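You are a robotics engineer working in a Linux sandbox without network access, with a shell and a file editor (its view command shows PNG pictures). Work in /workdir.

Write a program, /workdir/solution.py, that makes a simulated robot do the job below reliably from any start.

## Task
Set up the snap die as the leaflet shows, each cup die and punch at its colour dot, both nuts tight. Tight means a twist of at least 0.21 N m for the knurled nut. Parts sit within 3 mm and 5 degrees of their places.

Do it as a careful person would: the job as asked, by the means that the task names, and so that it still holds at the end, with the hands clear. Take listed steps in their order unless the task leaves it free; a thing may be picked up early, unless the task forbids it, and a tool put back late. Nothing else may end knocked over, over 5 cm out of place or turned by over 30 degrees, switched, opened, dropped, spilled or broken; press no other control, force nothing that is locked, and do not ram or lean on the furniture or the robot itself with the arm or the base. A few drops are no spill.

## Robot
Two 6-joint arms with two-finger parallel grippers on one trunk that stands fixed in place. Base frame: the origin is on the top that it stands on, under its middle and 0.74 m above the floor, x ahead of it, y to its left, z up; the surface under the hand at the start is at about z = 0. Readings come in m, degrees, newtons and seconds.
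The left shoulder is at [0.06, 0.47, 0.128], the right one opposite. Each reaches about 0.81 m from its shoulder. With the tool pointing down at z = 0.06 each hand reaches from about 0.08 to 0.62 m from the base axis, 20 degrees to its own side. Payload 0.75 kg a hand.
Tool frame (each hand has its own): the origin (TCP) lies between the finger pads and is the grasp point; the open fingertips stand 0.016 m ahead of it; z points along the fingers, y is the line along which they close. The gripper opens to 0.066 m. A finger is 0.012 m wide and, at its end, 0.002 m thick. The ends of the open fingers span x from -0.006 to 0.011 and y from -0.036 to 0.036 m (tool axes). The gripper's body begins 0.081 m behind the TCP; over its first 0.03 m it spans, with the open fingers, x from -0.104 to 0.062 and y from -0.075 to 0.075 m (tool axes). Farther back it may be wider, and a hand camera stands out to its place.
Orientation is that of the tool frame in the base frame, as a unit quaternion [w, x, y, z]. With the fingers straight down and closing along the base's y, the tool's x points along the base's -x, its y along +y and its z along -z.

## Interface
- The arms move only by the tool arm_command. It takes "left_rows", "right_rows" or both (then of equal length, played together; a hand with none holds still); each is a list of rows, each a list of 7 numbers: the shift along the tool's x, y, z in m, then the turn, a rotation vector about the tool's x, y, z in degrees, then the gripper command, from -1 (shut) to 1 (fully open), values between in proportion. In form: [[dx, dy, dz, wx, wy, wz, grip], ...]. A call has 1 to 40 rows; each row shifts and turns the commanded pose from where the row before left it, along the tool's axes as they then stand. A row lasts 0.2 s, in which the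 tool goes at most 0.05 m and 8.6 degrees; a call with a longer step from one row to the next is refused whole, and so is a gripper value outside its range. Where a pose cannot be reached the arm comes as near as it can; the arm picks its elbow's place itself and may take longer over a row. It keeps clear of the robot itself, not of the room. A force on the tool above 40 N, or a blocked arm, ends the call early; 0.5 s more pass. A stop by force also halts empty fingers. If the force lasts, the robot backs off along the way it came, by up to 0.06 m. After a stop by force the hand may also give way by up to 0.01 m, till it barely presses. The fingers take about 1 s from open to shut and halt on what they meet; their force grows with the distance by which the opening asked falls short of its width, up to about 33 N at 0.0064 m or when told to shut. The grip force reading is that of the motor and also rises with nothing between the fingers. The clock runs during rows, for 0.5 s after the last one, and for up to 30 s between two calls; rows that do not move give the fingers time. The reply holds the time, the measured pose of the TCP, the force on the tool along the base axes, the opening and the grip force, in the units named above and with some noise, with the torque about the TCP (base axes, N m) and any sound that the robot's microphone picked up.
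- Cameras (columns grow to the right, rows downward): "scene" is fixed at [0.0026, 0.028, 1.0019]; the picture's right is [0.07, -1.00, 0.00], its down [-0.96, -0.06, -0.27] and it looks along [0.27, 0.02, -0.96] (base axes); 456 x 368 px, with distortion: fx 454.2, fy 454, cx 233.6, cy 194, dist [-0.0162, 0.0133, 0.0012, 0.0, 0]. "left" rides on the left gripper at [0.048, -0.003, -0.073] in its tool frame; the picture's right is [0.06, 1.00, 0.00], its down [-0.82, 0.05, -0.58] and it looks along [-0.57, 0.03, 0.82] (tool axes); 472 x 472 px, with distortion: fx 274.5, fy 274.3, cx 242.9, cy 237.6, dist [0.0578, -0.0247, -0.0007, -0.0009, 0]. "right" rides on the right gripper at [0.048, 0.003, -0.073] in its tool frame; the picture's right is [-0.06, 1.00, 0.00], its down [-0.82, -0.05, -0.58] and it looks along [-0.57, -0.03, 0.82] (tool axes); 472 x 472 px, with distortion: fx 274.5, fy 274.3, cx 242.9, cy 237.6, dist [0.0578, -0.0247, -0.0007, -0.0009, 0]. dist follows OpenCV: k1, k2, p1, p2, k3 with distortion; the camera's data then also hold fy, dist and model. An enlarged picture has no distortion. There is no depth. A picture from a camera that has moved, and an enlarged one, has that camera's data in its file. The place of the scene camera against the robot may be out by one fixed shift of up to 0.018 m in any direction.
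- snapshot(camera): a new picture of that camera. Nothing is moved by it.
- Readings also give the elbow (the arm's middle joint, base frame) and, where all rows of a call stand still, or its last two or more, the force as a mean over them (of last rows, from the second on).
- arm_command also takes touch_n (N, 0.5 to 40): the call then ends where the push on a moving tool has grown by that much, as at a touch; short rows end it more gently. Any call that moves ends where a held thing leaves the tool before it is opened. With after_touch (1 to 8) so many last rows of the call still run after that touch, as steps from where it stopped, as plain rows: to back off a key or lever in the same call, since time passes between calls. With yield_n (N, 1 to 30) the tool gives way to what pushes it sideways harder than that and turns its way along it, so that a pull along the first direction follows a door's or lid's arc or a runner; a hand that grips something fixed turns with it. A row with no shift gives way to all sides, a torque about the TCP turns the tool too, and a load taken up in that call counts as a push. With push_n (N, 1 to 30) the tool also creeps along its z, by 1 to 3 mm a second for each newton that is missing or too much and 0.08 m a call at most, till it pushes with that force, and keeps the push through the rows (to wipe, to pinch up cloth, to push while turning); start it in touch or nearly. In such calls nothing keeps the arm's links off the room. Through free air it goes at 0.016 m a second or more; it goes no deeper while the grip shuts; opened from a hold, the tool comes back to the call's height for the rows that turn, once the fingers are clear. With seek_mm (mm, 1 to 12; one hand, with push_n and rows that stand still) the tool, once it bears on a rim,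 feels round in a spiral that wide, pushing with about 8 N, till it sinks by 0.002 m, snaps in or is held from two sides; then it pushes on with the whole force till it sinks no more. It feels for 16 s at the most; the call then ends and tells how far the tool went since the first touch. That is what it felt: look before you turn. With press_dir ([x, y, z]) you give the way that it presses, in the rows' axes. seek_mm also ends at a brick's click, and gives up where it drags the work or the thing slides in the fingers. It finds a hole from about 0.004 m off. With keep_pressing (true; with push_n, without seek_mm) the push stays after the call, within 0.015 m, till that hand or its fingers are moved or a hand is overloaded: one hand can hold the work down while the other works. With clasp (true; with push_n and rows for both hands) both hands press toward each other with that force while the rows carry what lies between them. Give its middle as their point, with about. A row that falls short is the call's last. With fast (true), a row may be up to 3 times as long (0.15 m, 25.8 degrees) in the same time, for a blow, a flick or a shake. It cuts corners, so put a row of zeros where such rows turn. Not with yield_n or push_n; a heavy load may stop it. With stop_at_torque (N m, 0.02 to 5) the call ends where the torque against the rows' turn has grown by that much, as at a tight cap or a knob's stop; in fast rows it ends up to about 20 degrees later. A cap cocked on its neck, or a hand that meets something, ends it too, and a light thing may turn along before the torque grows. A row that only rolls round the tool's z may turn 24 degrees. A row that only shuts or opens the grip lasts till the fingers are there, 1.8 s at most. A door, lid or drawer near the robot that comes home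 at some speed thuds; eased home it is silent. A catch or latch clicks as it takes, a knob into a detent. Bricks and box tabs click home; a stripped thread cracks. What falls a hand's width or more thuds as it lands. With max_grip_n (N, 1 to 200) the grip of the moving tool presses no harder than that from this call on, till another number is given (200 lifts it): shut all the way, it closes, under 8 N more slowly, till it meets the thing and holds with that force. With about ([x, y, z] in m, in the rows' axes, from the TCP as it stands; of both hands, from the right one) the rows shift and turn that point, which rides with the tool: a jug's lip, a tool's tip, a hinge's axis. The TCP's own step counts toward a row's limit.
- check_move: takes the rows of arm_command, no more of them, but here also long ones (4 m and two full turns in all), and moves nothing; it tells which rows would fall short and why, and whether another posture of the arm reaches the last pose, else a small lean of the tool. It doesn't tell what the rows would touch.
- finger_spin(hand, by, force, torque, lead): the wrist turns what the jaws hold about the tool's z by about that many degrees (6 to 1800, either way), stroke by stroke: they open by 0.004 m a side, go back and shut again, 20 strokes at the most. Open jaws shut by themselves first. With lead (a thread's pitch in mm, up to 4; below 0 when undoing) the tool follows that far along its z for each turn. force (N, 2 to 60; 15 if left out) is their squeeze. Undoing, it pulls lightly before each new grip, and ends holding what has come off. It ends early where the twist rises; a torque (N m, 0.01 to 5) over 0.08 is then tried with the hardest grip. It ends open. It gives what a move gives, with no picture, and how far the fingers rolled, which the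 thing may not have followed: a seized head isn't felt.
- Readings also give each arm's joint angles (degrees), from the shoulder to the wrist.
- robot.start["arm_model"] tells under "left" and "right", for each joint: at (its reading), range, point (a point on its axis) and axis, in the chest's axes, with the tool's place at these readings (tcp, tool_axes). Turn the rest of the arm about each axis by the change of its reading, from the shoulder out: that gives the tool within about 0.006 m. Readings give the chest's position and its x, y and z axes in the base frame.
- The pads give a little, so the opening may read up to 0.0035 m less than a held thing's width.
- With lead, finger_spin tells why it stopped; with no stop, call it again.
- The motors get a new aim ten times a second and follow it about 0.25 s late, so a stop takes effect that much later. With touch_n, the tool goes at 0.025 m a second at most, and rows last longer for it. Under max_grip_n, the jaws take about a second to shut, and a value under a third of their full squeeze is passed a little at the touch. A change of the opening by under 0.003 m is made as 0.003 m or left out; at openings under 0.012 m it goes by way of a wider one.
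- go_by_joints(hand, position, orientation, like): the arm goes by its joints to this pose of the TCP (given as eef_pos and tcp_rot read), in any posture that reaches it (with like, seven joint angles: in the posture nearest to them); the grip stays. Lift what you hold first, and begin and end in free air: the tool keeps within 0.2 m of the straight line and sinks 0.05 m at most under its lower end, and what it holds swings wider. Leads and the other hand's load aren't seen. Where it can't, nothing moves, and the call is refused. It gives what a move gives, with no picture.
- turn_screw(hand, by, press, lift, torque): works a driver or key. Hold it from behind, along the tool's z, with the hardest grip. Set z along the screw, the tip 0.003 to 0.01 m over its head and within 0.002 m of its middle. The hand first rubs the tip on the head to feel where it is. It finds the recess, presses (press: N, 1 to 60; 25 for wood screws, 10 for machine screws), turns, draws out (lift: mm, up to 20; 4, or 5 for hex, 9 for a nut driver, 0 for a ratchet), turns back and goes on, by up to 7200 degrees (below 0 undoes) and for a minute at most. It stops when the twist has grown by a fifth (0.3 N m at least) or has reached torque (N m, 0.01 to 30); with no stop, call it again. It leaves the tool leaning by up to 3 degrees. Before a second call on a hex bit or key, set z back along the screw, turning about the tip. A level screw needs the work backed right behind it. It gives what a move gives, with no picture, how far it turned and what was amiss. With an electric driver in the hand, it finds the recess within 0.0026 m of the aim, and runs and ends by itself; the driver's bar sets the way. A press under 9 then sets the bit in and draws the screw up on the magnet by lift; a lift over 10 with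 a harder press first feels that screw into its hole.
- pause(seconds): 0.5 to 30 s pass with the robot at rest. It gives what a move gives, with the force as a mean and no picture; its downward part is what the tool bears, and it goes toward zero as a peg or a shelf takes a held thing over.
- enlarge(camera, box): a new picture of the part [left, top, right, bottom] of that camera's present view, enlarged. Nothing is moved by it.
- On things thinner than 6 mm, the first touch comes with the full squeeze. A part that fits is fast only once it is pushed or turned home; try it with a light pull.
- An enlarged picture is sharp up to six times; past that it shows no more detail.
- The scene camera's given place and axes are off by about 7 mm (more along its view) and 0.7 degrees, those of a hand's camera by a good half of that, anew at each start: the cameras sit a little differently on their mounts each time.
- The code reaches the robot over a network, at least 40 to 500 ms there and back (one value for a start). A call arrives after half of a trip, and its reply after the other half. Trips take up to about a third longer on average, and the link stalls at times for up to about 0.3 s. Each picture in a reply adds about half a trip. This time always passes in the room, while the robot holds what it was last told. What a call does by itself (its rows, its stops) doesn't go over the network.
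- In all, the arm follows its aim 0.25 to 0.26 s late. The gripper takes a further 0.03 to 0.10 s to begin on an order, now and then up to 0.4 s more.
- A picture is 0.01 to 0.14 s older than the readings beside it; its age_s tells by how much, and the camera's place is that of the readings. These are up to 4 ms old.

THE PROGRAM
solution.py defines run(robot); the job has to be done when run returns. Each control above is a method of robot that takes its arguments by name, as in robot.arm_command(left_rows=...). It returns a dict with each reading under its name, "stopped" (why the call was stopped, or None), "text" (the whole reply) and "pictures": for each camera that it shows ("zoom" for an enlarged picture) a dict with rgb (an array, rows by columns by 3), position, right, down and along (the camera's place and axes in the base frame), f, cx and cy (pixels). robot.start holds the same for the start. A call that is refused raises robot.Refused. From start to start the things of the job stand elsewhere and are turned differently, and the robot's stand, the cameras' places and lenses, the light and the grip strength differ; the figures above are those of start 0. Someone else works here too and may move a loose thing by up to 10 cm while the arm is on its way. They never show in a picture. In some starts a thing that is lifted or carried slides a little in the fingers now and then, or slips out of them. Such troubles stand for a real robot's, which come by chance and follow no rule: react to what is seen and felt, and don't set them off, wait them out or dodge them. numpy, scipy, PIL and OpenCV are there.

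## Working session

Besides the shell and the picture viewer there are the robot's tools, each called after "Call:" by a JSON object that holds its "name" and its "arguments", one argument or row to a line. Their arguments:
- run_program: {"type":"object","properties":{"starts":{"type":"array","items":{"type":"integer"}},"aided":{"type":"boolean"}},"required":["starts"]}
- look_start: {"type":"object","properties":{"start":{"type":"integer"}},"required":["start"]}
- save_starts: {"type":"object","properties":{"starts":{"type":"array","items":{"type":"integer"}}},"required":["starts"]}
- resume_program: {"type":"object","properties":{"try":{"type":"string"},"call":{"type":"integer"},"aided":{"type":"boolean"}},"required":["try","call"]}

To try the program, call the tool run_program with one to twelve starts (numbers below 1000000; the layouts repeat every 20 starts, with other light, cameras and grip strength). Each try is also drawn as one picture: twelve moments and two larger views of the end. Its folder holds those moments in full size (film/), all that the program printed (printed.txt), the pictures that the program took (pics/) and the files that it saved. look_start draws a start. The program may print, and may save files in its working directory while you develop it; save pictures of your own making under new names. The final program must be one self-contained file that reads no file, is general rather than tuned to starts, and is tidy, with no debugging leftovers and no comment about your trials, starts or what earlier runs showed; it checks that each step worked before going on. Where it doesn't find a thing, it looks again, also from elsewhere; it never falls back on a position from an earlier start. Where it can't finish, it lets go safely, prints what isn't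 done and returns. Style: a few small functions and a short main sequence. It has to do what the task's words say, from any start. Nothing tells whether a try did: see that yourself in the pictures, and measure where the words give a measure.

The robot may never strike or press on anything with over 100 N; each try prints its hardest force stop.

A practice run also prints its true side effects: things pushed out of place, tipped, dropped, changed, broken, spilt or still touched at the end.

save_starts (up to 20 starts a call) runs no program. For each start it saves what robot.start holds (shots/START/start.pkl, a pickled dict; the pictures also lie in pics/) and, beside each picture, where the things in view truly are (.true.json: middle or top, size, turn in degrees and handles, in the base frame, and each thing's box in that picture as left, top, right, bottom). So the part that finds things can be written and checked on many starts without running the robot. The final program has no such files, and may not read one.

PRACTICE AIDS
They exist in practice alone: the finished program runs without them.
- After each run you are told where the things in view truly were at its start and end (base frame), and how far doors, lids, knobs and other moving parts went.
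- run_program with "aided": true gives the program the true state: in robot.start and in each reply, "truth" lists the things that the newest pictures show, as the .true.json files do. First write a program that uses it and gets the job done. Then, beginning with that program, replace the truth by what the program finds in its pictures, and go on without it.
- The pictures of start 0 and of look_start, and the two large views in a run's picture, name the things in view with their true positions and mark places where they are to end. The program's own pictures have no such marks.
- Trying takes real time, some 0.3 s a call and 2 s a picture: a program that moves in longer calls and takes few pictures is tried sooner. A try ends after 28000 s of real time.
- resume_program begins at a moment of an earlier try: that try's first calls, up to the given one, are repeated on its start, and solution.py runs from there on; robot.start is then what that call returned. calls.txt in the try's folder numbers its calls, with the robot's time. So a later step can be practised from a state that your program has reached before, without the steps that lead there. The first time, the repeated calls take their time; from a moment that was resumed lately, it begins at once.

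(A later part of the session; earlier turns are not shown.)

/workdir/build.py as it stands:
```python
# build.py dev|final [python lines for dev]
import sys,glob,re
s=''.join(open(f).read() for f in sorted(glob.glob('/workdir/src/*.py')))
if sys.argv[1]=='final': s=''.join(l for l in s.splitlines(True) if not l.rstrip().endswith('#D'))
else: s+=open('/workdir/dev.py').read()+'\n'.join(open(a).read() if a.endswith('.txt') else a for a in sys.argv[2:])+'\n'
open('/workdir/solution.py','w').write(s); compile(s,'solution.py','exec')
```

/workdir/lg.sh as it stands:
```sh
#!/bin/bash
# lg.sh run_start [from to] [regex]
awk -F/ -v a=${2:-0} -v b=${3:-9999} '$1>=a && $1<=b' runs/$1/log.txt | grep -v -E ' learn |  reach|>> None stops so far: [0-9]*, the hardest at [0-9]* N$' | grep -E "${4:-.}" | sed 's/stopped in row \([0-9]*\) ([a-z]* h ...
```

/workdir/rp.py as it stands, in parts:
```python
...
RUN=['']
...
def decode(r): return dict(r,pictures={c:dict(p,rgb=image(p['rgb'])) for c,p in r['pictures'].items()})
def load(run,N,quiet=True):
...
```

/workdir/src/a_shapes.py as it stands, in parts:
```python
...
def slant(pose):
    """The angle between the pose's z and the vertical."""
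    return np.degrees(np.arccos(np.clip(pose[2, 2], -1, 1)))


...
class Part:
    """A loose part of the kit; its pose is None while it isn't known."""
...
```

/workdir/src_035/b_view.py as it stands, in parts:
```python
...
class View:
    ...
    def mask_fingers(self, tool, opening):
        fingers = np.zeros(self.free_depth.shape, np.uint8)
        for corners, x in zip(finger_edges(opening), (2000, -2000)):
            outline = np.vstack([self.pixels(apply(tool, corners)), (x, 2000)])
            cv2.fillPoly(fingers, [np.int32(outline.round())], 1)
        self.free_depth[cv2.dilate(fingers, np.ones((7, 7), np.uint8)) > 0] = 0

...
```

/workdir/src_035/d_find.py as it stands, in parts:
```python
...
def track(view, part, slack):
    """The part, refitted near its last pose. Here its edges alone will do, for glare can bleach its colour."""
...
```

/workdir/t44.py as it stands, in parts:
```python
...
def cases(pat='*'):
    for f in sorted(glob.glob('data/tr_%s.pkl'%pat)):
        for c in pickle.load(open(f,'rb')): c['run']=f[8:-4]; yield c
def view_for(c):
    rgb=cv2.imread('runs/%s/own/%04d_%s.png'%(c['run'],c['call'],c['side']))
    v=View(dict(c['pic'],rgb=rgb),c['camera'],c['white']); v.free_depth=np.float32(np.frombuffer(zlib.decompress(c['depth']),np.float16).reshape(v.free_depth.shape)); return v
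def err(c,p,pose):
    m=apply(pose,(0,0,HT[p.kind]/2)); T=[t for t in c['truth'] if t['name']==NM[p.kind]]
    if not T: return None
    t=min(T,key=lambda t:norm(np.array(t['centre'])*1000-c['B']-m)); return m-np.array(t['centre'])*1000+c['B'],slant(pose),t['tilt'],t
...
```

```bash
cd /workdir; cat src/g_bench.py; cat dev.py; cat t42.py
```

```text
# ---------------------------------------------------------------- looking at the bench

# Places (x, y, z, heading, lean) of the left hand; the right hand takes their mirror images.
PARKING = (-90, 370, 200, -30, 0)
BOLSTER_LOOKS = [(-45, 130, 200, -55, 0), (50, 90, 160, -130, 0), (-10, 70, 150, -80, 10), (10, 70, 150, -10, -10)]
SURVEY_LOOKS = [(-140, 100, 210, 0, -15), (-140, 220, 170, -100, -15), (60, 300, 170, -60, -15),
                (-40, 260, 170, 0, -10), (-100, 300, 170, 20, -15), (-40, 320, 170, -130, 0)]
FURTHER_LOOKS = [(-150, 300, 190, 0, 0), (-170, 330, 170, -100, 0), (80, 220, 170, -150, 0), (60, 140, 170, -20, 0),
                 (-120, 120, 170, -140, 0), (-190, 200, 190, -40, 0)]
DIE_LOOK = (-125, 70, 165, -15, 0)
COLOURS = ("red", "yellow", "green")


class Bench:
    """What is known of the scene: the die as far as it is built, its pose, the loose parts and the arms."""

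    def __init__(self, robot):
        self.arms = [Arm(robot, side) for side in ("left", "right")]
        self.base, self.parked, self.dots, self.fitted, self.mistakes = np.eye(4), set(), {}, {}, []
        self.loose = ([Part("punch plate", "dark"), Part("edge guide", "yellow")]
                      + [Part("spring", "blue") for _ in POST_YS] + [Part("punch", colour) for colour in COLOURS]
                      + [Part("nut", "yellow") for _ in POST_YS] + [Part("cup die", colour) for colour in COLOURS])

    @property
    def die(self):
        return BOLSTER + [solid.shifted(seat) for part, seat in self.fitted.items() for solid in part.solids]

    def loose_things(self, but=None):
        return [(part.solids, part.pose) for part in self.loose if part is not but and part.pose is not None]

    def things(self, but=None):
        return SURROUNDINGS + [(HOLDERS, np.eye(4)), (self.die, self.base)] + self.loose_things(but)

    def has_room(self, part, pose):
        """Whether no other part is known to be where this one would be."""
        others = self.loose_things(part) + [(other.solids, self.base @ shift(*seat)) for other, seat in self.fitted.items()]
        return distances(others, part.middle(pose)[None])[0] > 5.5

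    def trust(self, part, pose):
        """Less than 1 where a closer look has shown before that such a part is not there."""
        return .6 ** sum(name == part.name and norm(place - part.middle(pose)) < 15 for name, place in self.mistakes)

    def covered(self, view, but=None):
        for solids, pose in self.things(but):
            view.cover(solids, pose)
        return view

    def clearance(self, poses, jaws):
        points, room = hand_points(jaws)
        return (distances(self.things(), np.array([apply(pose, points) for pose in poses])) - room).min()

    def go(self, arm, goal, jaws):
        """Moves the empty hand: straight if that is short and clear, else over everything."""
        self.make_way_for(arm)
        path = between(arm.pose(), goal, 10, 5)
        if len(path) < 12 and self.clearance(path, max(jaws, arm.jaws)) > 2 and max(map(arm.strain, path)) < np.inf:
            arm.jaws = jaws
            arm.approach(goal)
        else:
            arm.travel(goal, jaws)

    def visit(self, arm, goal):
        """Goes to a pose high above everything; tells whether the hand got there."""
        for _ in range(2):
            try:
                arm.travel(goal, FULL_OPENING)
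                return True
            except Trouble as trouble:
                print(f"{arm.side} arm: {trouble}")
        return False

    def park(self, arm):
        if arm not in self.parked and self.visit(arm, mirrored(arm, PARKING)):
            self.parked.add(arm)

    def make_way_for(self, arm):
        self.park(self.arms[arm.side == "left"])
        self.parked.discard(arm)

    def picture_from(self, arm, goal):
        self.make_way_for(arm)
        self.visit(arm, goal)
        return arm.picture()

    def learn_from(self, arm, picture, search=False):
        """Improves the arm's calibration if the picture shows enough of the die."""
        view = arm.view_of(picture)
        fits = [fit_edges([view], self.die, np.eye(4), np.repeat((5, 1.5), 3))] + ([search_bolster(view)] if search else [])
        fit = max(fits, key=lambda fit: fit.merit)
        note("learn", arm.side, fit.share, fit.merit, amounts_of(fit.pose), quiet=True)  #D
        if fit.share > .45 and fit.merit > 40:
            arm.calibration.learn(picture["reading"], inv(fit.pose) @ view.camera @ inv(arm.mount), fit.information)

    def calibrate(self, arm):
        """Looks at the bolster from several sides; returns the pictures."""
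        pictures = []
        for spot in BOLSTER_LOOKS + FURTHER_LOOKS[3:]:
            if len(arm.calibration.sightings) < len(BOLSTER_LOOKS):
                pictures.append(self.picture_from(arm, mirrored(arm, spot)))
                self.learn_from(arm, pictures[-1], search=True)
        if len(arm.calibration.sightings) < 3:
            raise Trouble("the bolster was not found")
        arm.mount = fit_fingers(pictures, arm.mount, arm.opening)
        arm.calibration.sightings.clear()
        for picture in pictures:
            self.learn_from(arm, picture, search=True)
        grey = np.array(list(product((10, 15, 35), (-60, -20, 0, 20, 60), [BOLSTER_TOP])), float)
        shades = np.vstack([sample(view.rgb, view.pixels(grey)[None])[0][view.shows(grey)]
                            for view in map(arm.view_of, pictures)])
        arm.white = np.median(shades / shades.mean(1, keepdims=True), 0)
        return pictures

    def take_bearings(self, arm, view):
        """Refits the die's pose, for it is loose and may creep; tells whether the view shows enough of it."""
        for solids, pose in self.loose_things() + ([(arm.held.solids, arm.pose() @ arm.grasp)] if arm.held else []):
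            view.cover(solids, pose)
        starts = [np.eye(4), shift(x=3), shift(x=-3), shift(y=3), shift(y=-3), turn(z=3), turn(z=-3)]
        level = shift(z=-self.base[2, 3]) @ self.base
        fit = max((fit_edges([view], self.die, level @ start, (2, 2, 1, .05, .05, 1)) for start in starts),
                  key=lambda fit: fit.merit - 2 * norm(amounts_of(inv(self.base) @ fit.pose)))
        note("die", fit.share, fit.merit, amounts_of(fit.pose)); shot(view, self.die, fit.pose, "die")  #D
        if fit.share > .4 and fit.merit > 15:
            self.base = shift(*fit.pose[:3, 3]) @ turn(z=amounts_of(fit.pose)[5])
        return fit.share > .4 and fit.merit > 15

    def read_dots(self, views):
        """Gives each colour the hole whose dot shows it."""
        votes = {colour: sum(view.paint_at(colour, view.pixels(DOTS)[None])[0] * view.shows(DOTS)
                             for view in views) for colour in COLOURS}
        order = max(permutations(range(3)), key=lambda order: sum(votes[c][i] for c, i in zip(COLOURS, order)))
        self.dots = {colour: DIE_YS[index] for colour, index in zip(COLOURS, order)}

    def find(self, views, least_overlap=.33):
        """Gives poses to the missing parts that the views show, the surest first."""
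        missing = [part for part in self.loose if part.pose is None]
        views = [self.covered(view) for view in views]
        kinds = {part.name: part for part in missing}
        found = [(score * self.trust(part, pose), pose, name)
                 for name, part in kinds.items() for score, _, pose in sightings(views, part)]
        for score, pose, name in sorted(found, key=lambda entry: -entry[0]):
            part = next((part for part in missing if part.name == name and part.pose is None), None)
            if part and score > .33 and self.has_room(part, pose) and overlap_in(views, part, pose) > least_overlap:
                part.pose = pose
                for view in views:
                    view.cover(part.solids, pose, 2, 30)
                note("find", name, score, truth_error(self, part, pose), quiet=True)  #D

    def survey(self):
        """Calibrates both arms, reads the colour dots and finds the parts."""
        pictures = []
        for arm in self.arms:
            taken = self.calibrate(arm)
            for spot in SURVEY_LOOKS:
                taken.append(self.picture_from(arm, mirrored(arm, spot)))
                self.learn_from(arm, taken[-1])
            pictures += [(arm, picture) for picture in taken]
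        views = [arm.view_of(picture) for arm, picture in pictures]
        self.read_dots(views)
        self.find(views)

    def check_die(self):
        """Looks at the die with both hands; a small part that has left its place counts as loose again."""
        views = []
        for arm in sorted(self.arms, key=lambda arm: arm in self.parked):
            views.append(arm.view_of(self.picture_from(arm, mirrored(arm, DIE_LOOK))))
            self.take_bearings(arm, copy.deepcopy(views[-1]))
        for part, seat in list(self.fitted.items()):
            del self.fitted[part]
            pose = self.base @ shift(*seat)
            matches = [match_paint(self.covered(copy.deepcopy(view)), part, pose, 3) for view in views]
            note("check", part.name, *[np.array([m.overlap, m.shown]) * 100 for m in matches], truth_error(self, part, pose))  #D
            overlap = max((match.overlap for match in matches if match.shown > .35), default=1)
            if overlap < .5 - .15 * part.doubts and part.kind not in ("punch plate", "nut"):
                part.pose, part.doubts = pose, part.doubts + 1
                self.loose.append(part)
            else:
                self.fitted[part] = seat

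    def search(self, part):
        """Looks for a part that is not where it was: around its last place, then all over."""
        arms = sorted(self.arms, key=lambda arm: -arm.sign * part.last_place[1])
        near = [shift(*part.last_place[:2], 170) @ turn(z=heading) @ shift(x=-back) @ hand_pose((0, 0, 0), 0, -10)
                for heading, back in product((0, -70, 70, 140, -140), (10, 60))]
        rounds = [(arm, sorted((pose for pose in near if arm.strain(pose) < 1.5 and self.clearance([pose], FULL_OPENING) > 8),
                               key=arm.strain)[:6:2]) for arm in arms]
        rounds += [(arm, [mirrored(arm, spot) for spot in spots]) for arm, spots in
                   product(arms, (SURVEY_LOOKS + BOLSTER_LOOKS[:2], FURTHER_LOOKS + BOLSTER_LOOKS[2:]))]
        for least_overlap, (arm, poses) in product((.33, .1), rounds):
            if part.pose is None:
                self.find([arm.view_of(self.picture_from(arm, pose)) for pose in poses], least_overlap)
        if part.pose is None:
            raise Trouble(f"the {part.name} was not found")


def mirrored(arm, spot):
    x, y, z, heading, lean = spot
    return hand_pose((x, y * arm.sign, z), heading * arm.sign, lean)



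# ---- development helpers
import pickle, time, traceback
np.set_printoptions(precision=1, suppress=True, linewidth=200)
DEV = dict(calls=[], t=0, truth=None, shots=0, log=[])
def note(*a, quiet=False):
    f = lambda x: '%.2f' % x if isinstance(x, (float, np.floating)) else '[' + ' '.join('%.1f' % v for v in x) + ']' if isinstance(x, np.ndarray) else str(x)
    line = '%d/%.0f ' % (len(DEV['calls']), DEV['t']) + ' '.join(map(f, a))
    if DEV.get('replay'): print(line)
    else: open('log.txt', 'a').write(line + '\n')
def other_text(r):
    return ' / '.join(l for l in r['text'].split('\n') if not l.startswith(('left_', 'right_', 'time_s', 'chest', 'left joints', 'right joints', 'stops so far')))
class Watch:
    def __init__(s, robot):
        s.robot = robot; s.start = robot.start; s.Refused = robot.Refused
        for cam in ('left', 'right', 'scene'):
            if cam not in s.start['pictures']: r = robot.snapshot(camera=cam); s.start = dict(s.start, pictures=dict(s.start['pictures'], **r['pictures']), truth=r.get('truth'))
        DEV['start'] = s.start; s.keep(s.start)
    def keep(s, r):
        DEV['t'] = r.get('time_s', DEV['t'])
        T = r.get('truth'); T = (T['things'] if isinstance(T, dict) else T) or []
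        if T:
            DEV['truth'] = T
            if 'B' in DEV: watch_die(T)
            for t in T:
                if t['name'] == 'die bolster' and 'B' not in DEV: DEV['B'] = np.array(t['centre']) * [1000, 1000, 0]
    def __getattr__(s, name):
        def call(**k):
            r = getattr(s.robot, name)(**k); s.keep(r)
            c = dict(r); c['pictures'] = {n: dict(p, rgb=store(p['rgb'], n)) for n, p in r.get('pictures', {}).items()}
            c['text'] = other_text(r); DEV['calls'].append((name, k, c))
            if name == 'arm_command' and (other_text(r) or r['stopped']) and 'touch_n' not in k and 'stop_at_torque' not in k: note('  >>', r['stopped'], other_text(r)[:300])
            if len(DEV['calls']) % 100 == 0: finish()
            return r
        return call
def watch(robot): return Watch(robot)
def finish():
    if not DEV.get('replay'): pickle.dump((DEV['start'], DEV['calls']), open('calls.pkl', 'wb')); pickle.dump(DEV.get('cases', []), open('cases.pkl', 'wb'))
NM = {'cup die': 'cup die', 'punch': 'snap punch', 'nut': 'knurled nut', 'spring': 'die spring', 'edge guide': 'edge guide', 'punch plate': 'punch plate'}
HT = {'cup die': 25, 'punch': 50, 'spring': 45, 'nut': 14, 'edge guide': 14, 'punch plate': 16}
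def truth_error(bench, part, pose):
    c = apply(pose, (0, 0, HT[part.kind] / 2)); T = [t for t in DEV['truth'] or [] if t['name'] == NM[part.kind]]
    if not T or 'B' not in DEV: return 'at(%.0f %.0f %.0f) t%.0f' % (*c, slant(pose))
    t = min(T, key=lambda t: norm(np.array(t['centre']) * 1000 - DEV['B'] - c))
    return 'E(%.1f %.1f %.1f) t%.0f:%d' % (*(c - np.array(t['centre']) * 1000 + DEV['B']), slant(pose), t['tilt'])
def truth_held(bench, arm): return truth_error(bench, arm.held, arm.pose() @ arm.grasp)
def shot(view, part, pose, tag):
    solids = getattr(part, 'solids', part); n = len(DEV['calls'])
    if not len(visible_edges(view, solids, pose)[0]): im = cv2.resize(np.uint8(view.rgb[::-1, ::-1, ::-1]), (400, 400))
    else: im = overlay(view, [(solids, pose)], 3, pad=25, size=400)
    cv2.putText(im, f'{n} {tag}', (3, 16), 0, .6, (0, 0, 255), 2)
    cv2.imwrite(DEV.get('replay', '') + f's{n:04d}_{tag}.jpg', im)
def overlay(view,items,scale=3,box=None,pad=12,size=None):
    im=cv2.resize(np.uint8(view.rgb[...,::-1]),None,fx=scale,fy=scale,interpolation=cv2.INTER_CUBIC); U=[]
    for k,(solids,pose) in enumerate(items):
        P,_=visible_edges(view,solids,pose)
        if not len(P): continue
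        u=view.pixels(apply(pose,P)); U.append(u)
        for p in u: cv2.circle(im,tuple(np.int32(((p+.5)*scale-.5)*16)),14,[(255,0,255),(255,255,0),(0,0,255)][k%3],-1,cv2.LINE_AA,4)
    if box is None and U:
        U=np.vstack(U); c=(U.min(0)+U.max(0))/2; r=(U.max(0)-U.min(0)).max()/2+pad; box=[*(c-r),*(c+r)]
    if box is not None:
        x0,y0,x1,y1=np.int32(np.array(box)*scale); b=400*scale
        im=cv2.copyMakeBorder(im,b,b,b,b,cv2.BORDER_CONSTANT)[y0+b:y1+b,x0+b:x1+b]
    im=im[::-1,::-1].copy()
    return cv2.resize(im,(size,size),interpolation=cv2.INTER_AREA) if size else im
def watch_die(T):
    b = DEV.get('bench')
    for t in T:
        c = np.array(t['centre']) * 1000 - DEV['B']
        if t['name'] == 'cup die' and b and sum(p.kind == 'cup die' for p in b.fitted) == 3 and (abs(c[2] - 33) > 1.6 or t['tilt'] > 4):
            now = np.r_[c, t['tilt']]
            if abs(now - DEV.get('cup', 0)).max() > 5: DEV['cup'] = now; note('!! cup', now)
        if t['name'] == 'die bolster':
            now = np.r_[c[:2], (t['yaw'] + 180) % 180 - 90]
            if abs(now - DEV.get('bolster', np.zeros(3))).max() > 1.5: DEV['bolster'] = now; note('!! bolster', now)
def nut_truth(arm):
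    N = [t for t in DEV['truth'] or [] if t['name'] == 'knurled nut']
    if not N: return ''
    t = min(N, key=lambda t: norm(np.array(t['centre']) * 1000 - DEV['B'] - arm.pose()[:3, 3]))
    DEV['yaw'] = t['yaw']
    return 'nut y%d z%.0f' % (t['yaw'], t['centre'][2] * 1000)
def keep_case(arm, view):
    if DEV.get('replay') or not DEV['truth']: return
    T = [t for t in DEV['truth'] if t['name'] == NM[arm.held.kind]]
    DEV.setdefault('cases', []).append(dict(call=len(DEV['calls']), kind=arm.held.kind, colour=arm.held.colour, tool=arm.pose(), first=arm.first_grasp, opening=arm.opening, side=arm.side, camera=view.camera, white=view.white, truth=T, B=DEV['B']))
def store(rgb, cam):
    if DEV.get('replay'): return None
    import os; os.makedirs('own', exist_ok=True)
    f = os.path.abspath('own/%04d_%s.png' % (len(DEV['calls']) + 1, cam)); cv2.imwrite(f, rgb, [cv2.IMWRITE_PNG_COMPRESSION, 1]); return 'own/' + os.path.basename(f)
def as_module(G):
    import sys, types
    m = types.ModuleType('sol'); m.__dict__.update(G); sys.modules['sol'] = m
    for n in ('Bench', 'Arm', 'Part', 'Solid', 'Calibration'): G[n].__module__ = 'sol'
def go_on(robot):
    import base64, zlib
    as_module(globals()); bench, plan_, DEV['B'] = pickle.loads(zlib.decompress(base64.b64decode(DEV['state']))); DEV['bench'] = bench
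    for arm in bench.arms: arm.robot = robot
    try:
        for steps in plan_:
            if any(p not in bench.fitted for p, _, _ in steps): build(bench, steps)
    except Trouble as t: print('Stopped', t)
    for arm in bench.arms: bench.park(arm)
    print('loose', [p.name for p in bench.loose])
import rp,pickle,sys,numpy as np,cv2
G=rp.source(); globals().update(G); DEV['replay']='/workdir/v/r/'
run='runs/028_start128'; rp.RUN[0]=run
st,calls=pickle.load(open(run+'/calls.pkl','rb'))
class A: pass
for c in pickle.load(open(run+'/cases.pkl','rb')):
    if c['call']<189: continue
    a=A(); a.held=Part(c['kind'],c['colour']); a.first_grasp=c['first']; a.pose=lambda:c['tool']; a.grasp=a.first_grasp
    pic=rp.decode(calls[c['call']-1][2])['pictures'][c['side']]
    v=View(pic,c['camera'],c['white']); v.mask_fingers(c['tool'],c['opening'])
    DEV['truth']=c['truth']; DEV['B']=c['B']
    for s in (90,-90):
        a.held.source=turn(x=s); measure_grasp(a,v); print(c['call'],s,truth_error(None,a.held,c['tool']@a.grasp))
```

```bash
cd /workdir; cat > t49.py <<'E'
# in-hand fit regression: t49.py 'run glob' from to
import rp,pickle,sys,glob,numpy as np,cv2,io,contextlib
def src(d):
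    G={}; exec(compile(''.join(open(f).read() for f in sorted(glob.glob('/workdir/%s/*.py'%d)))+open('/workdir/dev.py').read(),'x','exec'),G); G['DEV']['replay']='/workdir/v/r/'; G['shot']=lambda *a:0; G['note']=lambda *a,**k:0; return G
Gs=[src('src_035'),src('src')]
class A: pass
for run in sorted(glob.glob(sys.argv[1])):
  rp.RUN[0]=run
  st,calls=pickle.load(open(run+'/calls.pkl','rb'))
  for c in pickle.load(open(run+'/cases.pkl','rb')):
    if not int(sys.argv[2])<=c['call']<=int(sys.argv[3]): continue
    out=[]
    for G in Gs:
        a=A(); a.held=G['Part'](c['kind'],c['colour']); a.first_grasp=c['first']; a.pose=lambda:c['tool']; a.grasp=a.first_grasp
        pic=rp.decode(calls[c['call']-1][2])['pictures'][c['side']]
        v=G['View'](pic,c['camera'],c['white']); v.mask_fingers(c['tool'],c['opening'])
        G['DEV']['truth']=c['truth']; G['DEV']['B']=c['B']
        a.held.source=np.eye(4); G['measure_grasp'](a,v); out.append(G['truth_error'](None,a.held,c['tool']@a.grasp))
    if out[0]!=out[1] or len(sys.argv)>4: print(run[-8:],c['call'],c['kind'],out[0],'|',out[1])
E
python t49.py runs/035_start154 100 190 all; cat o1
```

```text
start154 114 cup die E(-2.3 1.6 6.9) t0:2 | E(-0.0 1.7 -3.0) t0:2
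start154 117 cup die E(-2.6 1.8 4.5) t0:2 | E(-0.5 2.0 -2.1) t0:2
start154 121 cup die E(-1.9 1.7 3.0) t0:1 | E(-0.5 2.0 -2.8) t0:1
start154 124 cup die E(-3.5 1.8 6.1) t2:1 | E(-0.9 2.0 -3.1) t1:1
start154 129 cup die E(-0.6 1.7 6.4) t17:3 | E(-0.7 2.0 -3.3) t1:3
start154 132 cup die E(-2.3 1.3 2.7) t0:2 | E(-1.0 1.5 -3.2) t0:2
start154 135 cup die E(-1.9 1.3 2.9) t1:1 | E(-0.6 1.7 -2.9) t1:1
start154 140 cup die E(-1.9 1.2 2.5) t0:2 | E(-0.6 1.5 -3.5) t0:2
start154 143 cup die E(-3.0 1.9 7.2) t2:1 | E(-0.6 2.3 -2.6) t2:1
start154 145 cup die E(-3.3 1.6 0.7) t11:2 | E(-0.5 1.7 -3.2) t1:2
start154 150 cup die E(-2.8 1.4 3.3) t0:2 | E(-1.4 1.7 -2.6) t0:2
start154 153 cup die E(-2.2 1.3 2.8) t0:2 | E(-0.9 1.5 -3.2) t0:2
start154 156 cup die E(-1.5 1.8 2.9) t1:1 | E(-0.1 2.1 -3.0) t1:1
start154 159 cup die E(-2.3 1.9 3.2) t0:2 | E(-0.9 2.1 -2.8) t0:2
start154 162 cup die E(-1.9 1.7 3.1) t2:1 | E(-0.5 2.1 -2.8) t2:1
start154 166 cup die E(-2.5 1.9 3.1) t0:2 | E(-1.1 2.1 -2.8) t0:2
start154 169 cup die E(-2.7 1.5 6.9) t2:1 | E(-0.3 1.9 -2.9) t2:1
start154 174 cup die E(-1.9 1.4 2.4) t0:2 | E(-0.5 1.6 -3.5) t0:2
start154 176 cup die E(-2.4 1.7 3.3) t0:2 | E(-1.0 1.9 -2.6) t0:2
start154 179 cup die E(-2.9 1.2 7.0) t1:1 | E(-0.6 1.5 -3.0) t1:1
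start154 183 cup die E(-3.3 1.3 0.9) t13:2 | E(-0.2 1.4 -3.5) t0:2
start154 185 cup die E(-1.8 1.6 3.3) t0:2 | E(-0.4 1.8 -2.5) t0:2
start154 188 cup die E(-2.1 1.6 3.3) t1:1 | E(-0.8 1.9 -2.6) t1:1
```

```bash
cd /workdir; timeout 570 python t49.py 'runs/035_start14[0267]' 0 2000; cat o1
```

```text
start140 171 spring E(-0.9 0.6 1.8) t2:1 | E(-0.5 0.4 1.0) t1:1
start142 88 cup die E(-0.5 -1.5 -1.8) t1:0 | E(-0.6 -0.2 2.2) t0:0
```

```bash
cd /workdir; sleep 120; cat o1; ls state_*; ps aux | grep mkres | head -2; W=170 ./lg.sh 035_start156 400 520 '==|move|TROUBLE|find|inspect|lifted|stroke'
```

```text
nut: it slipped out of the fingers
439 ['nut']
state_035_start156_439.txt
agent    26872  0.0  0.0   4320  2668 ?        S    03:37   0:00 grep mkres
405/902 stroke 108.46 False [-0.4 -0.2 -0.4] 26.90 -0.34 nut y-168 z99
421/920 == nut [-96.7 -222.6 19.1]
424/930 inspect 0.72 0.66 E(1.5 -1.1 0.2) t0:0
424/930 move right True 0.04 [-92.9 -225.6 28.7] [0 0 -1.0] [-5.0 -83.4 116.7] [0 0 -1.0]
432/943 lifted 26.90 [1.6 0 20.5]
433/946 TROUBLE it slipped out of the fingers
439/961 find nut 0.86 E(0.7 -0.6 -2.9) t10:180
439/961 == nut [-106.3 -269.2 15.6]
441/967 inspect 0.82 0.73 E(2.0 -3.7 -0.2) t0:180
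441/967 move right True 0.18 [-104.5 -269.8 28.3] [0 0 -1.0] [-7.6 -81.9 116.7] [0 0 -1.0]
447/977 lifted 27.90 [2.4 0 20.2]
467/1014 stroke 299.56 True [-0.6 -0.8 -1.3] 27.90 0.02 nut y29 z99
474/1028 stroke 299.75 True [-0.3 0.6 -1.0] 26.90 0.03 nut y88 z100
479/1037 stroke 300.34 True [-0.2 0.4 -0.8] 27.50 0.02 nut y148 z99
485/1049 stroke 300.56 True [-0.2 0.2 -0.8] 27.90 -0.05 nut y-150 z100
491/1061 stroke 299.55 True [-0.3 0.5 0.8] 26.90 0.00 nut y-91 z99
496/1070 stroke 300.63 True [-0.1 0.5 0.4] 27.30 0.01 nut y-29 z99
503/1084 stroke 299.32 True [-0.8 0.5 -1.3] 27.90 -0.01 nut y32 z99
509/1096 stroke 298.94 True [-0.6 -0.4 0.5] 26.90 0.05 nut y90 z100
514/1105 stroke 300.46 True [-0.8 -0.2 -1.7] 26.90 0.02 nut y152 z100
520/1116 stroke 299.79 True [-0.4 0 -1.5] 27.90 -0.01 nut y-147 z99
```

```bash
cd /workdir; python build.py dev state_035_start156_439.txt; wc solution.py
```

```text
  1778  11683 117810 solution.py
```

Call:
{"name": "resume_program", "arguments": {
  "try": "035_start156",
  "call": 439,
  "aided": true
}}

```text
start 156: the program ran to its end; ended at 1256 s after 134 calls; force stops 0; side effects: none; picture: runs/036_start156/film.png
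truly, at the start (base frame, m): cup die middle [0.255, 0.135, 0.022], turned -99.0 degrees; snap punch middle [0.332, -0.419, 0.034], turned 94.0 degrees; cup die middle [0.189, 0.107, 0.022], turned -71.0 degrees; snap punch middle [0.42, -0.229, 0.034], turned -33.0 degrees; cup die middle [0.228, 0.265, 0.022], turned -84.0 degrees; snap punch middle [0.359, -0.327, 0.034], turned 147.0 degrees; die spring middle [0.348, 0.282, 0.032], turned -139.0 degrees; die spring middle [0.325, 0.131, 0.032], turned 169.0 degrees; edge guide middle [0.179, 0.013, 0.014], turned -74.0 degrees; punch plate middle [0.439, 0.003, 0.024], turned -100.0 degrees; knurled nut middle [0.214, -0.216, 0.016], turned 139.0 degrees; knurled nut middle [0.218, -0.271, 0.016], turned 27.0 degrees; die bolster middle [0.315, -0.045, 0.057], turned -90.0 degrees; snap die kit board middle [0.345, -0.045, 0.025], turned -90.0 degrees; snap die leaflet middle [0.62, -0.03, 0.133], turned -89.0 degrees
truly, at the end (base frame, m): cup die middle [0.307, -0.011, 0.033], turned -151.0 degrees; snap punch middle [0.307, -0.012, 0.079], turned -110.0 degrees; cup die middle [0.306, -0.045, 0.033], turned -167.0 degrees; snap punch middle [0.306, -0.045, 0.079], turned -20.0 degrees; cup die middle [0.306, -0.079, 0.033], turned 157.0 degrees; snap punch middle [0.307, -0.079, 0.079], turned -169.0 degrees; die spring middle [0.306, 0.039, 0.053], turned -135.0 degrees; die spring middle [0.306, -0.13, 0.053], turned 110.0 degrees; edge guide middle [0.344, -0.045, 0.038], turned -90.0 degrees; punch plate middle [0.307, -0.045, 0.084], turned -90.0 degrees; knurled nut middle [0.307, 0.04, 0.099], turned -168.0 degrees; knurled nut middle [0.307, -0.13, 0.099], turned -93.0 degrees; orange t-shirt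 middle [0.351, -0.568, 0.038], its own corners (two of the hem, then the upper outer ends) [[0.359, -0.648, 0.006], [0.347, -0.577, 0.005], [0.449, -0.519, 0.005], [0.275, -0.623, 0.005]], the middle of its top edge [0.375, -0.481, 0.012], 20% lying open; pressing basket middle [0.36, -0.572, 0.05], turned 0.0 degrees; die bolster middle [0.315, -0.045, 0.057], turned -90.0 degrees; snap die kit board middle [0.345, -0.045, 0.025], turned -90.0 degrees
loose []
```

```bash
cd /workdir; W=170 ./lg.sh 036_start156 0 520 '==|move|TROUBLE|find|inspect|lifted|stroke|twist|seated|ways'
```

```text
0/961 == nut [-106.3 -269.2 15.6]
2/966 ways [21.4 54.8 74.1] [11.7 43.5 65.8] [28.7 51.9 70.3] [0.7 30.5 56.9]
2/966 inspect 0.79 0.70 E(1.8 -1.5 -0.1) t180:180
2/966 move right False 15.78 [-105.2 -259.9 24.8] [0.7 0 -0.7] [-104.6 -112.8 36.7] [-0.7 -0.2 -0.7]
4/984 ways [37.3 59.9 81.6] [37.6 60.0 81.5] [38.5 76.9 92.9] [38.3 76.8 92.8]
8/990 lifted 27.30 [4.9 0 9.6]
14/1004 == nut [-99.9 -121.8 24.3]
17/1024 ways [35.4 58.4 70.8] [34.5 57.6 70.1] [32.2 63.6 69.9] [29.6 61.1 68.9]
17/1024 inspect 0.77 0.71 E(0.6 -0.5 0.1) t89:90
17/1024 move right False 7.60 [-90.4 -128.0 32.5] [0.7 0.2 -0.7] [-106.3 -118.9 30.1] [-0.7 0 -0.7]
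19/1042 ways [37.8 73.5 89.3] [37.7 73.4 89.2] [0.4 30.4 53.9] [3.8 33.5 53.9]
23/1048 lifted 27.30 [4.8 0 20.1]
30/1063 == nut [-99.9 -119.1 19.2]
32/1068 ways [35.5 71.3 62.4] [35.5 71.3 62.4] [20.3 45.5 49.3] [20.3 45.5 49.3]
32/1068 inspect 0.69 0.62 E(0.3 -0.8 0) t0:0
32/1068 move right True 0.00 [-95.8 -119.3 28.5] [0 0 -1.0] [-4.7 -85.4 116.7] [0 0 -1.0]
34/1072 ways [44.2 82.6 86.4] [43.4 81.7 85.8] [24.2 48.8 65.8] [24.2 48.8 65.8]
38/1078 lifted 27.30 [3.0 0 21.4]
63/1126 stroke 300.33 True [-0.2 -0.1 0.9] 26.90 0.05 nut y-19 z105
68/1137 stroke 299.93 True [-0.3 -0.9 0.4] 26.70 0.03 nut y47 z104
74/1148 stroke 299.82 True [0 0.4 -0.4] 27.70 0.07 nut y108 z103
80/1160 stroke 300.25 True [0 0.7 0.6] 27.70 0.03 nut y170 z102
88/1177 stroke 299.95 True [-0.2 -0.5 0.4] 26.70 0.00 nut y-129 z101
93/1186 stroke 300.69 True [-0.3 0 0.2] 27.10 0.04 nut y-66 z100
98/1196 stroke 300.91 True [-0.3 -0.1 0] 27.90 0.07 nut y-5 z99
103/1204 stroke 85.83 False [-4.4 8.3 -0.7] 24.80 -0.37 nut y-93 z99
115/1220 twist [0 35.0 31.0 31.0 27.0] [-2.4 -1.3 1.0] nut y-92 z99
122/1230 twist [0 46.0] [1.1 -2.2 -0.5] nut y-93 z99
126/1235 seated 0.64 0.78 [-0.3 0.4 -0.8 -0.5 -0.4 0] E(0.2 -0.1 0.1) t0:0
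```

```bash
cd /workdir; cat t44.py; ls data/tr_*.pkl | wc -l; timeout 550 python t44.py 'nut' | tail -20
```

```text
# t44.py regex-of-kind : track + settled over the dataset
import rp,sys,glob,pickle,zlib,cv2,re,numpy as np
G=rp.source(); G['note']=lambda *a,**k:0; globals().update({k:v for k,v in G.items() if not k.startswith('__')})
def cases(pat='*'):
    for f in sorted(glob.glob('data/tr_%s.pkl'%pat)):
        for c in pickle.load(open(f,'rb')): c['run']=f[8:-4]; yield c
def view_for(c):
    rgb=cv2.imread('runs/%s/own/%04d_%s.png'%(c['run'],c['call'],c['side']))
    v=View(dict(c['pic'],rgb=rgb),c['camera'],c['white']); v.free_depth=np.float32(np.frombuffer(zlib.decompress(c['depth']),np.float16).reshape(v.free_depth.shape)); return v
def err(c,p,pose):
    m=apply(pose,(0,0,HT[p.kind]/2)); T=[t for t in c['truth'] if t['name']==NM[p.kind]]
    if not T: return None
    t=min(T,key=lambda t:norm(np.array(t['centre'])*1000-c['B']-m)); return m-np.array(t['centre'])*1000+c['B'],slant(pose),t['tilt'],t
if __name__=='__main__':
  n=0
  for c in cases(sys.argv[2] if len(sys.argv)>2 else '*'):
    if not re.search(sys.argv[1],c['kind']): continue
    v=view_for(c); p=Part(c['kind'],c['colour']); p.pose=c['pose']
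    f=track(v,p,c['slack']); s=settled(v,p,f.pose); e=err(c,p,s); n+=1
    if e is None: continue
    d=min(abs(e[1]-e[2]),abs(180-e[1]-e[2]),*([abs(90-abs(e[1]-e[2]))] if p.kind=='edge guide' else []))
    if norm(e[0])>2.5 or d>5 or f.score<.5: print(c['run'],c['call'],c['slack'],p.name,'%.2f %.2f'%(f.score,f.share),e[0],'t%.0f:%d'%e[1:3],'prior',err(c,p,c['pose'])[0],'t%.0f'%slant(c['pose']),flush=True)
  print(n)
24
027_start108 505 10 nut 0.86 0.88 [ 2.5 -0.2  0.1] t0:0 prior [ 1.1 -0.7 -1.4] t2
027_start108 507 6 nut 1.00 0.86 [2.8 0.  0.2] t0:0 prior [ 2.5 -0.2  0.1] t0
86
```

```bash
cd /workdir; cat > t50.py <<'E'
from t44 import *
R=[]
for c in cases():
    if c['kind']!='nut': continue
    v=view_for(c); p=Part(c['kind'],c['colour']); p.pose=c['pose']; W=[]
    G['note']=lambda *a,**k:W.append(a)
    f=track(v,p,c['slack']); e=err(c,p,f.pose); m=[w[0] for w in W[0][1:]]
    R.append((max(m[2:])/max(max(m[:2]),.1),c['run'],c['call'],c['slack'],round(max(m[:2])),round(e[1]),e[2],round(slant(c['pose']))))
for r in sorted(R)[::-1][:14]: print('%.2f'%r[0],*r[1:])
E
python t50.py
```

```text
0.72 028_start115 402 6 44 0 0 0
0.68 028_start116 399 6 40 0 0 0
0.68 027_start98 328 6 43 0 0 0
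0.66 028_start102 291 10 50 0 0 1
0.64 028_start102 380 6 45 0 0 0
0.63 027_start108 507 6 47 1 0 0
0.62 027_start108 368 10 54 1 0 1
0.61 027_start88 456 6 49 0 0 0
0.61 027_start82 306 10 55 1 0 3
0.60 028_start118 391 6 45 1 0 0
0.60 028_start103 370 6 43 1 0 0
0.59 027_start80 368 10 51 1 0 3
0.59 028_start120 317 10 50 0 0 0
0.59 027_start91 434 6 48 0 0 0
```

```bash
cd /workdir; cp -r src src_037; python build.py dev
```

```text
(no output)
```

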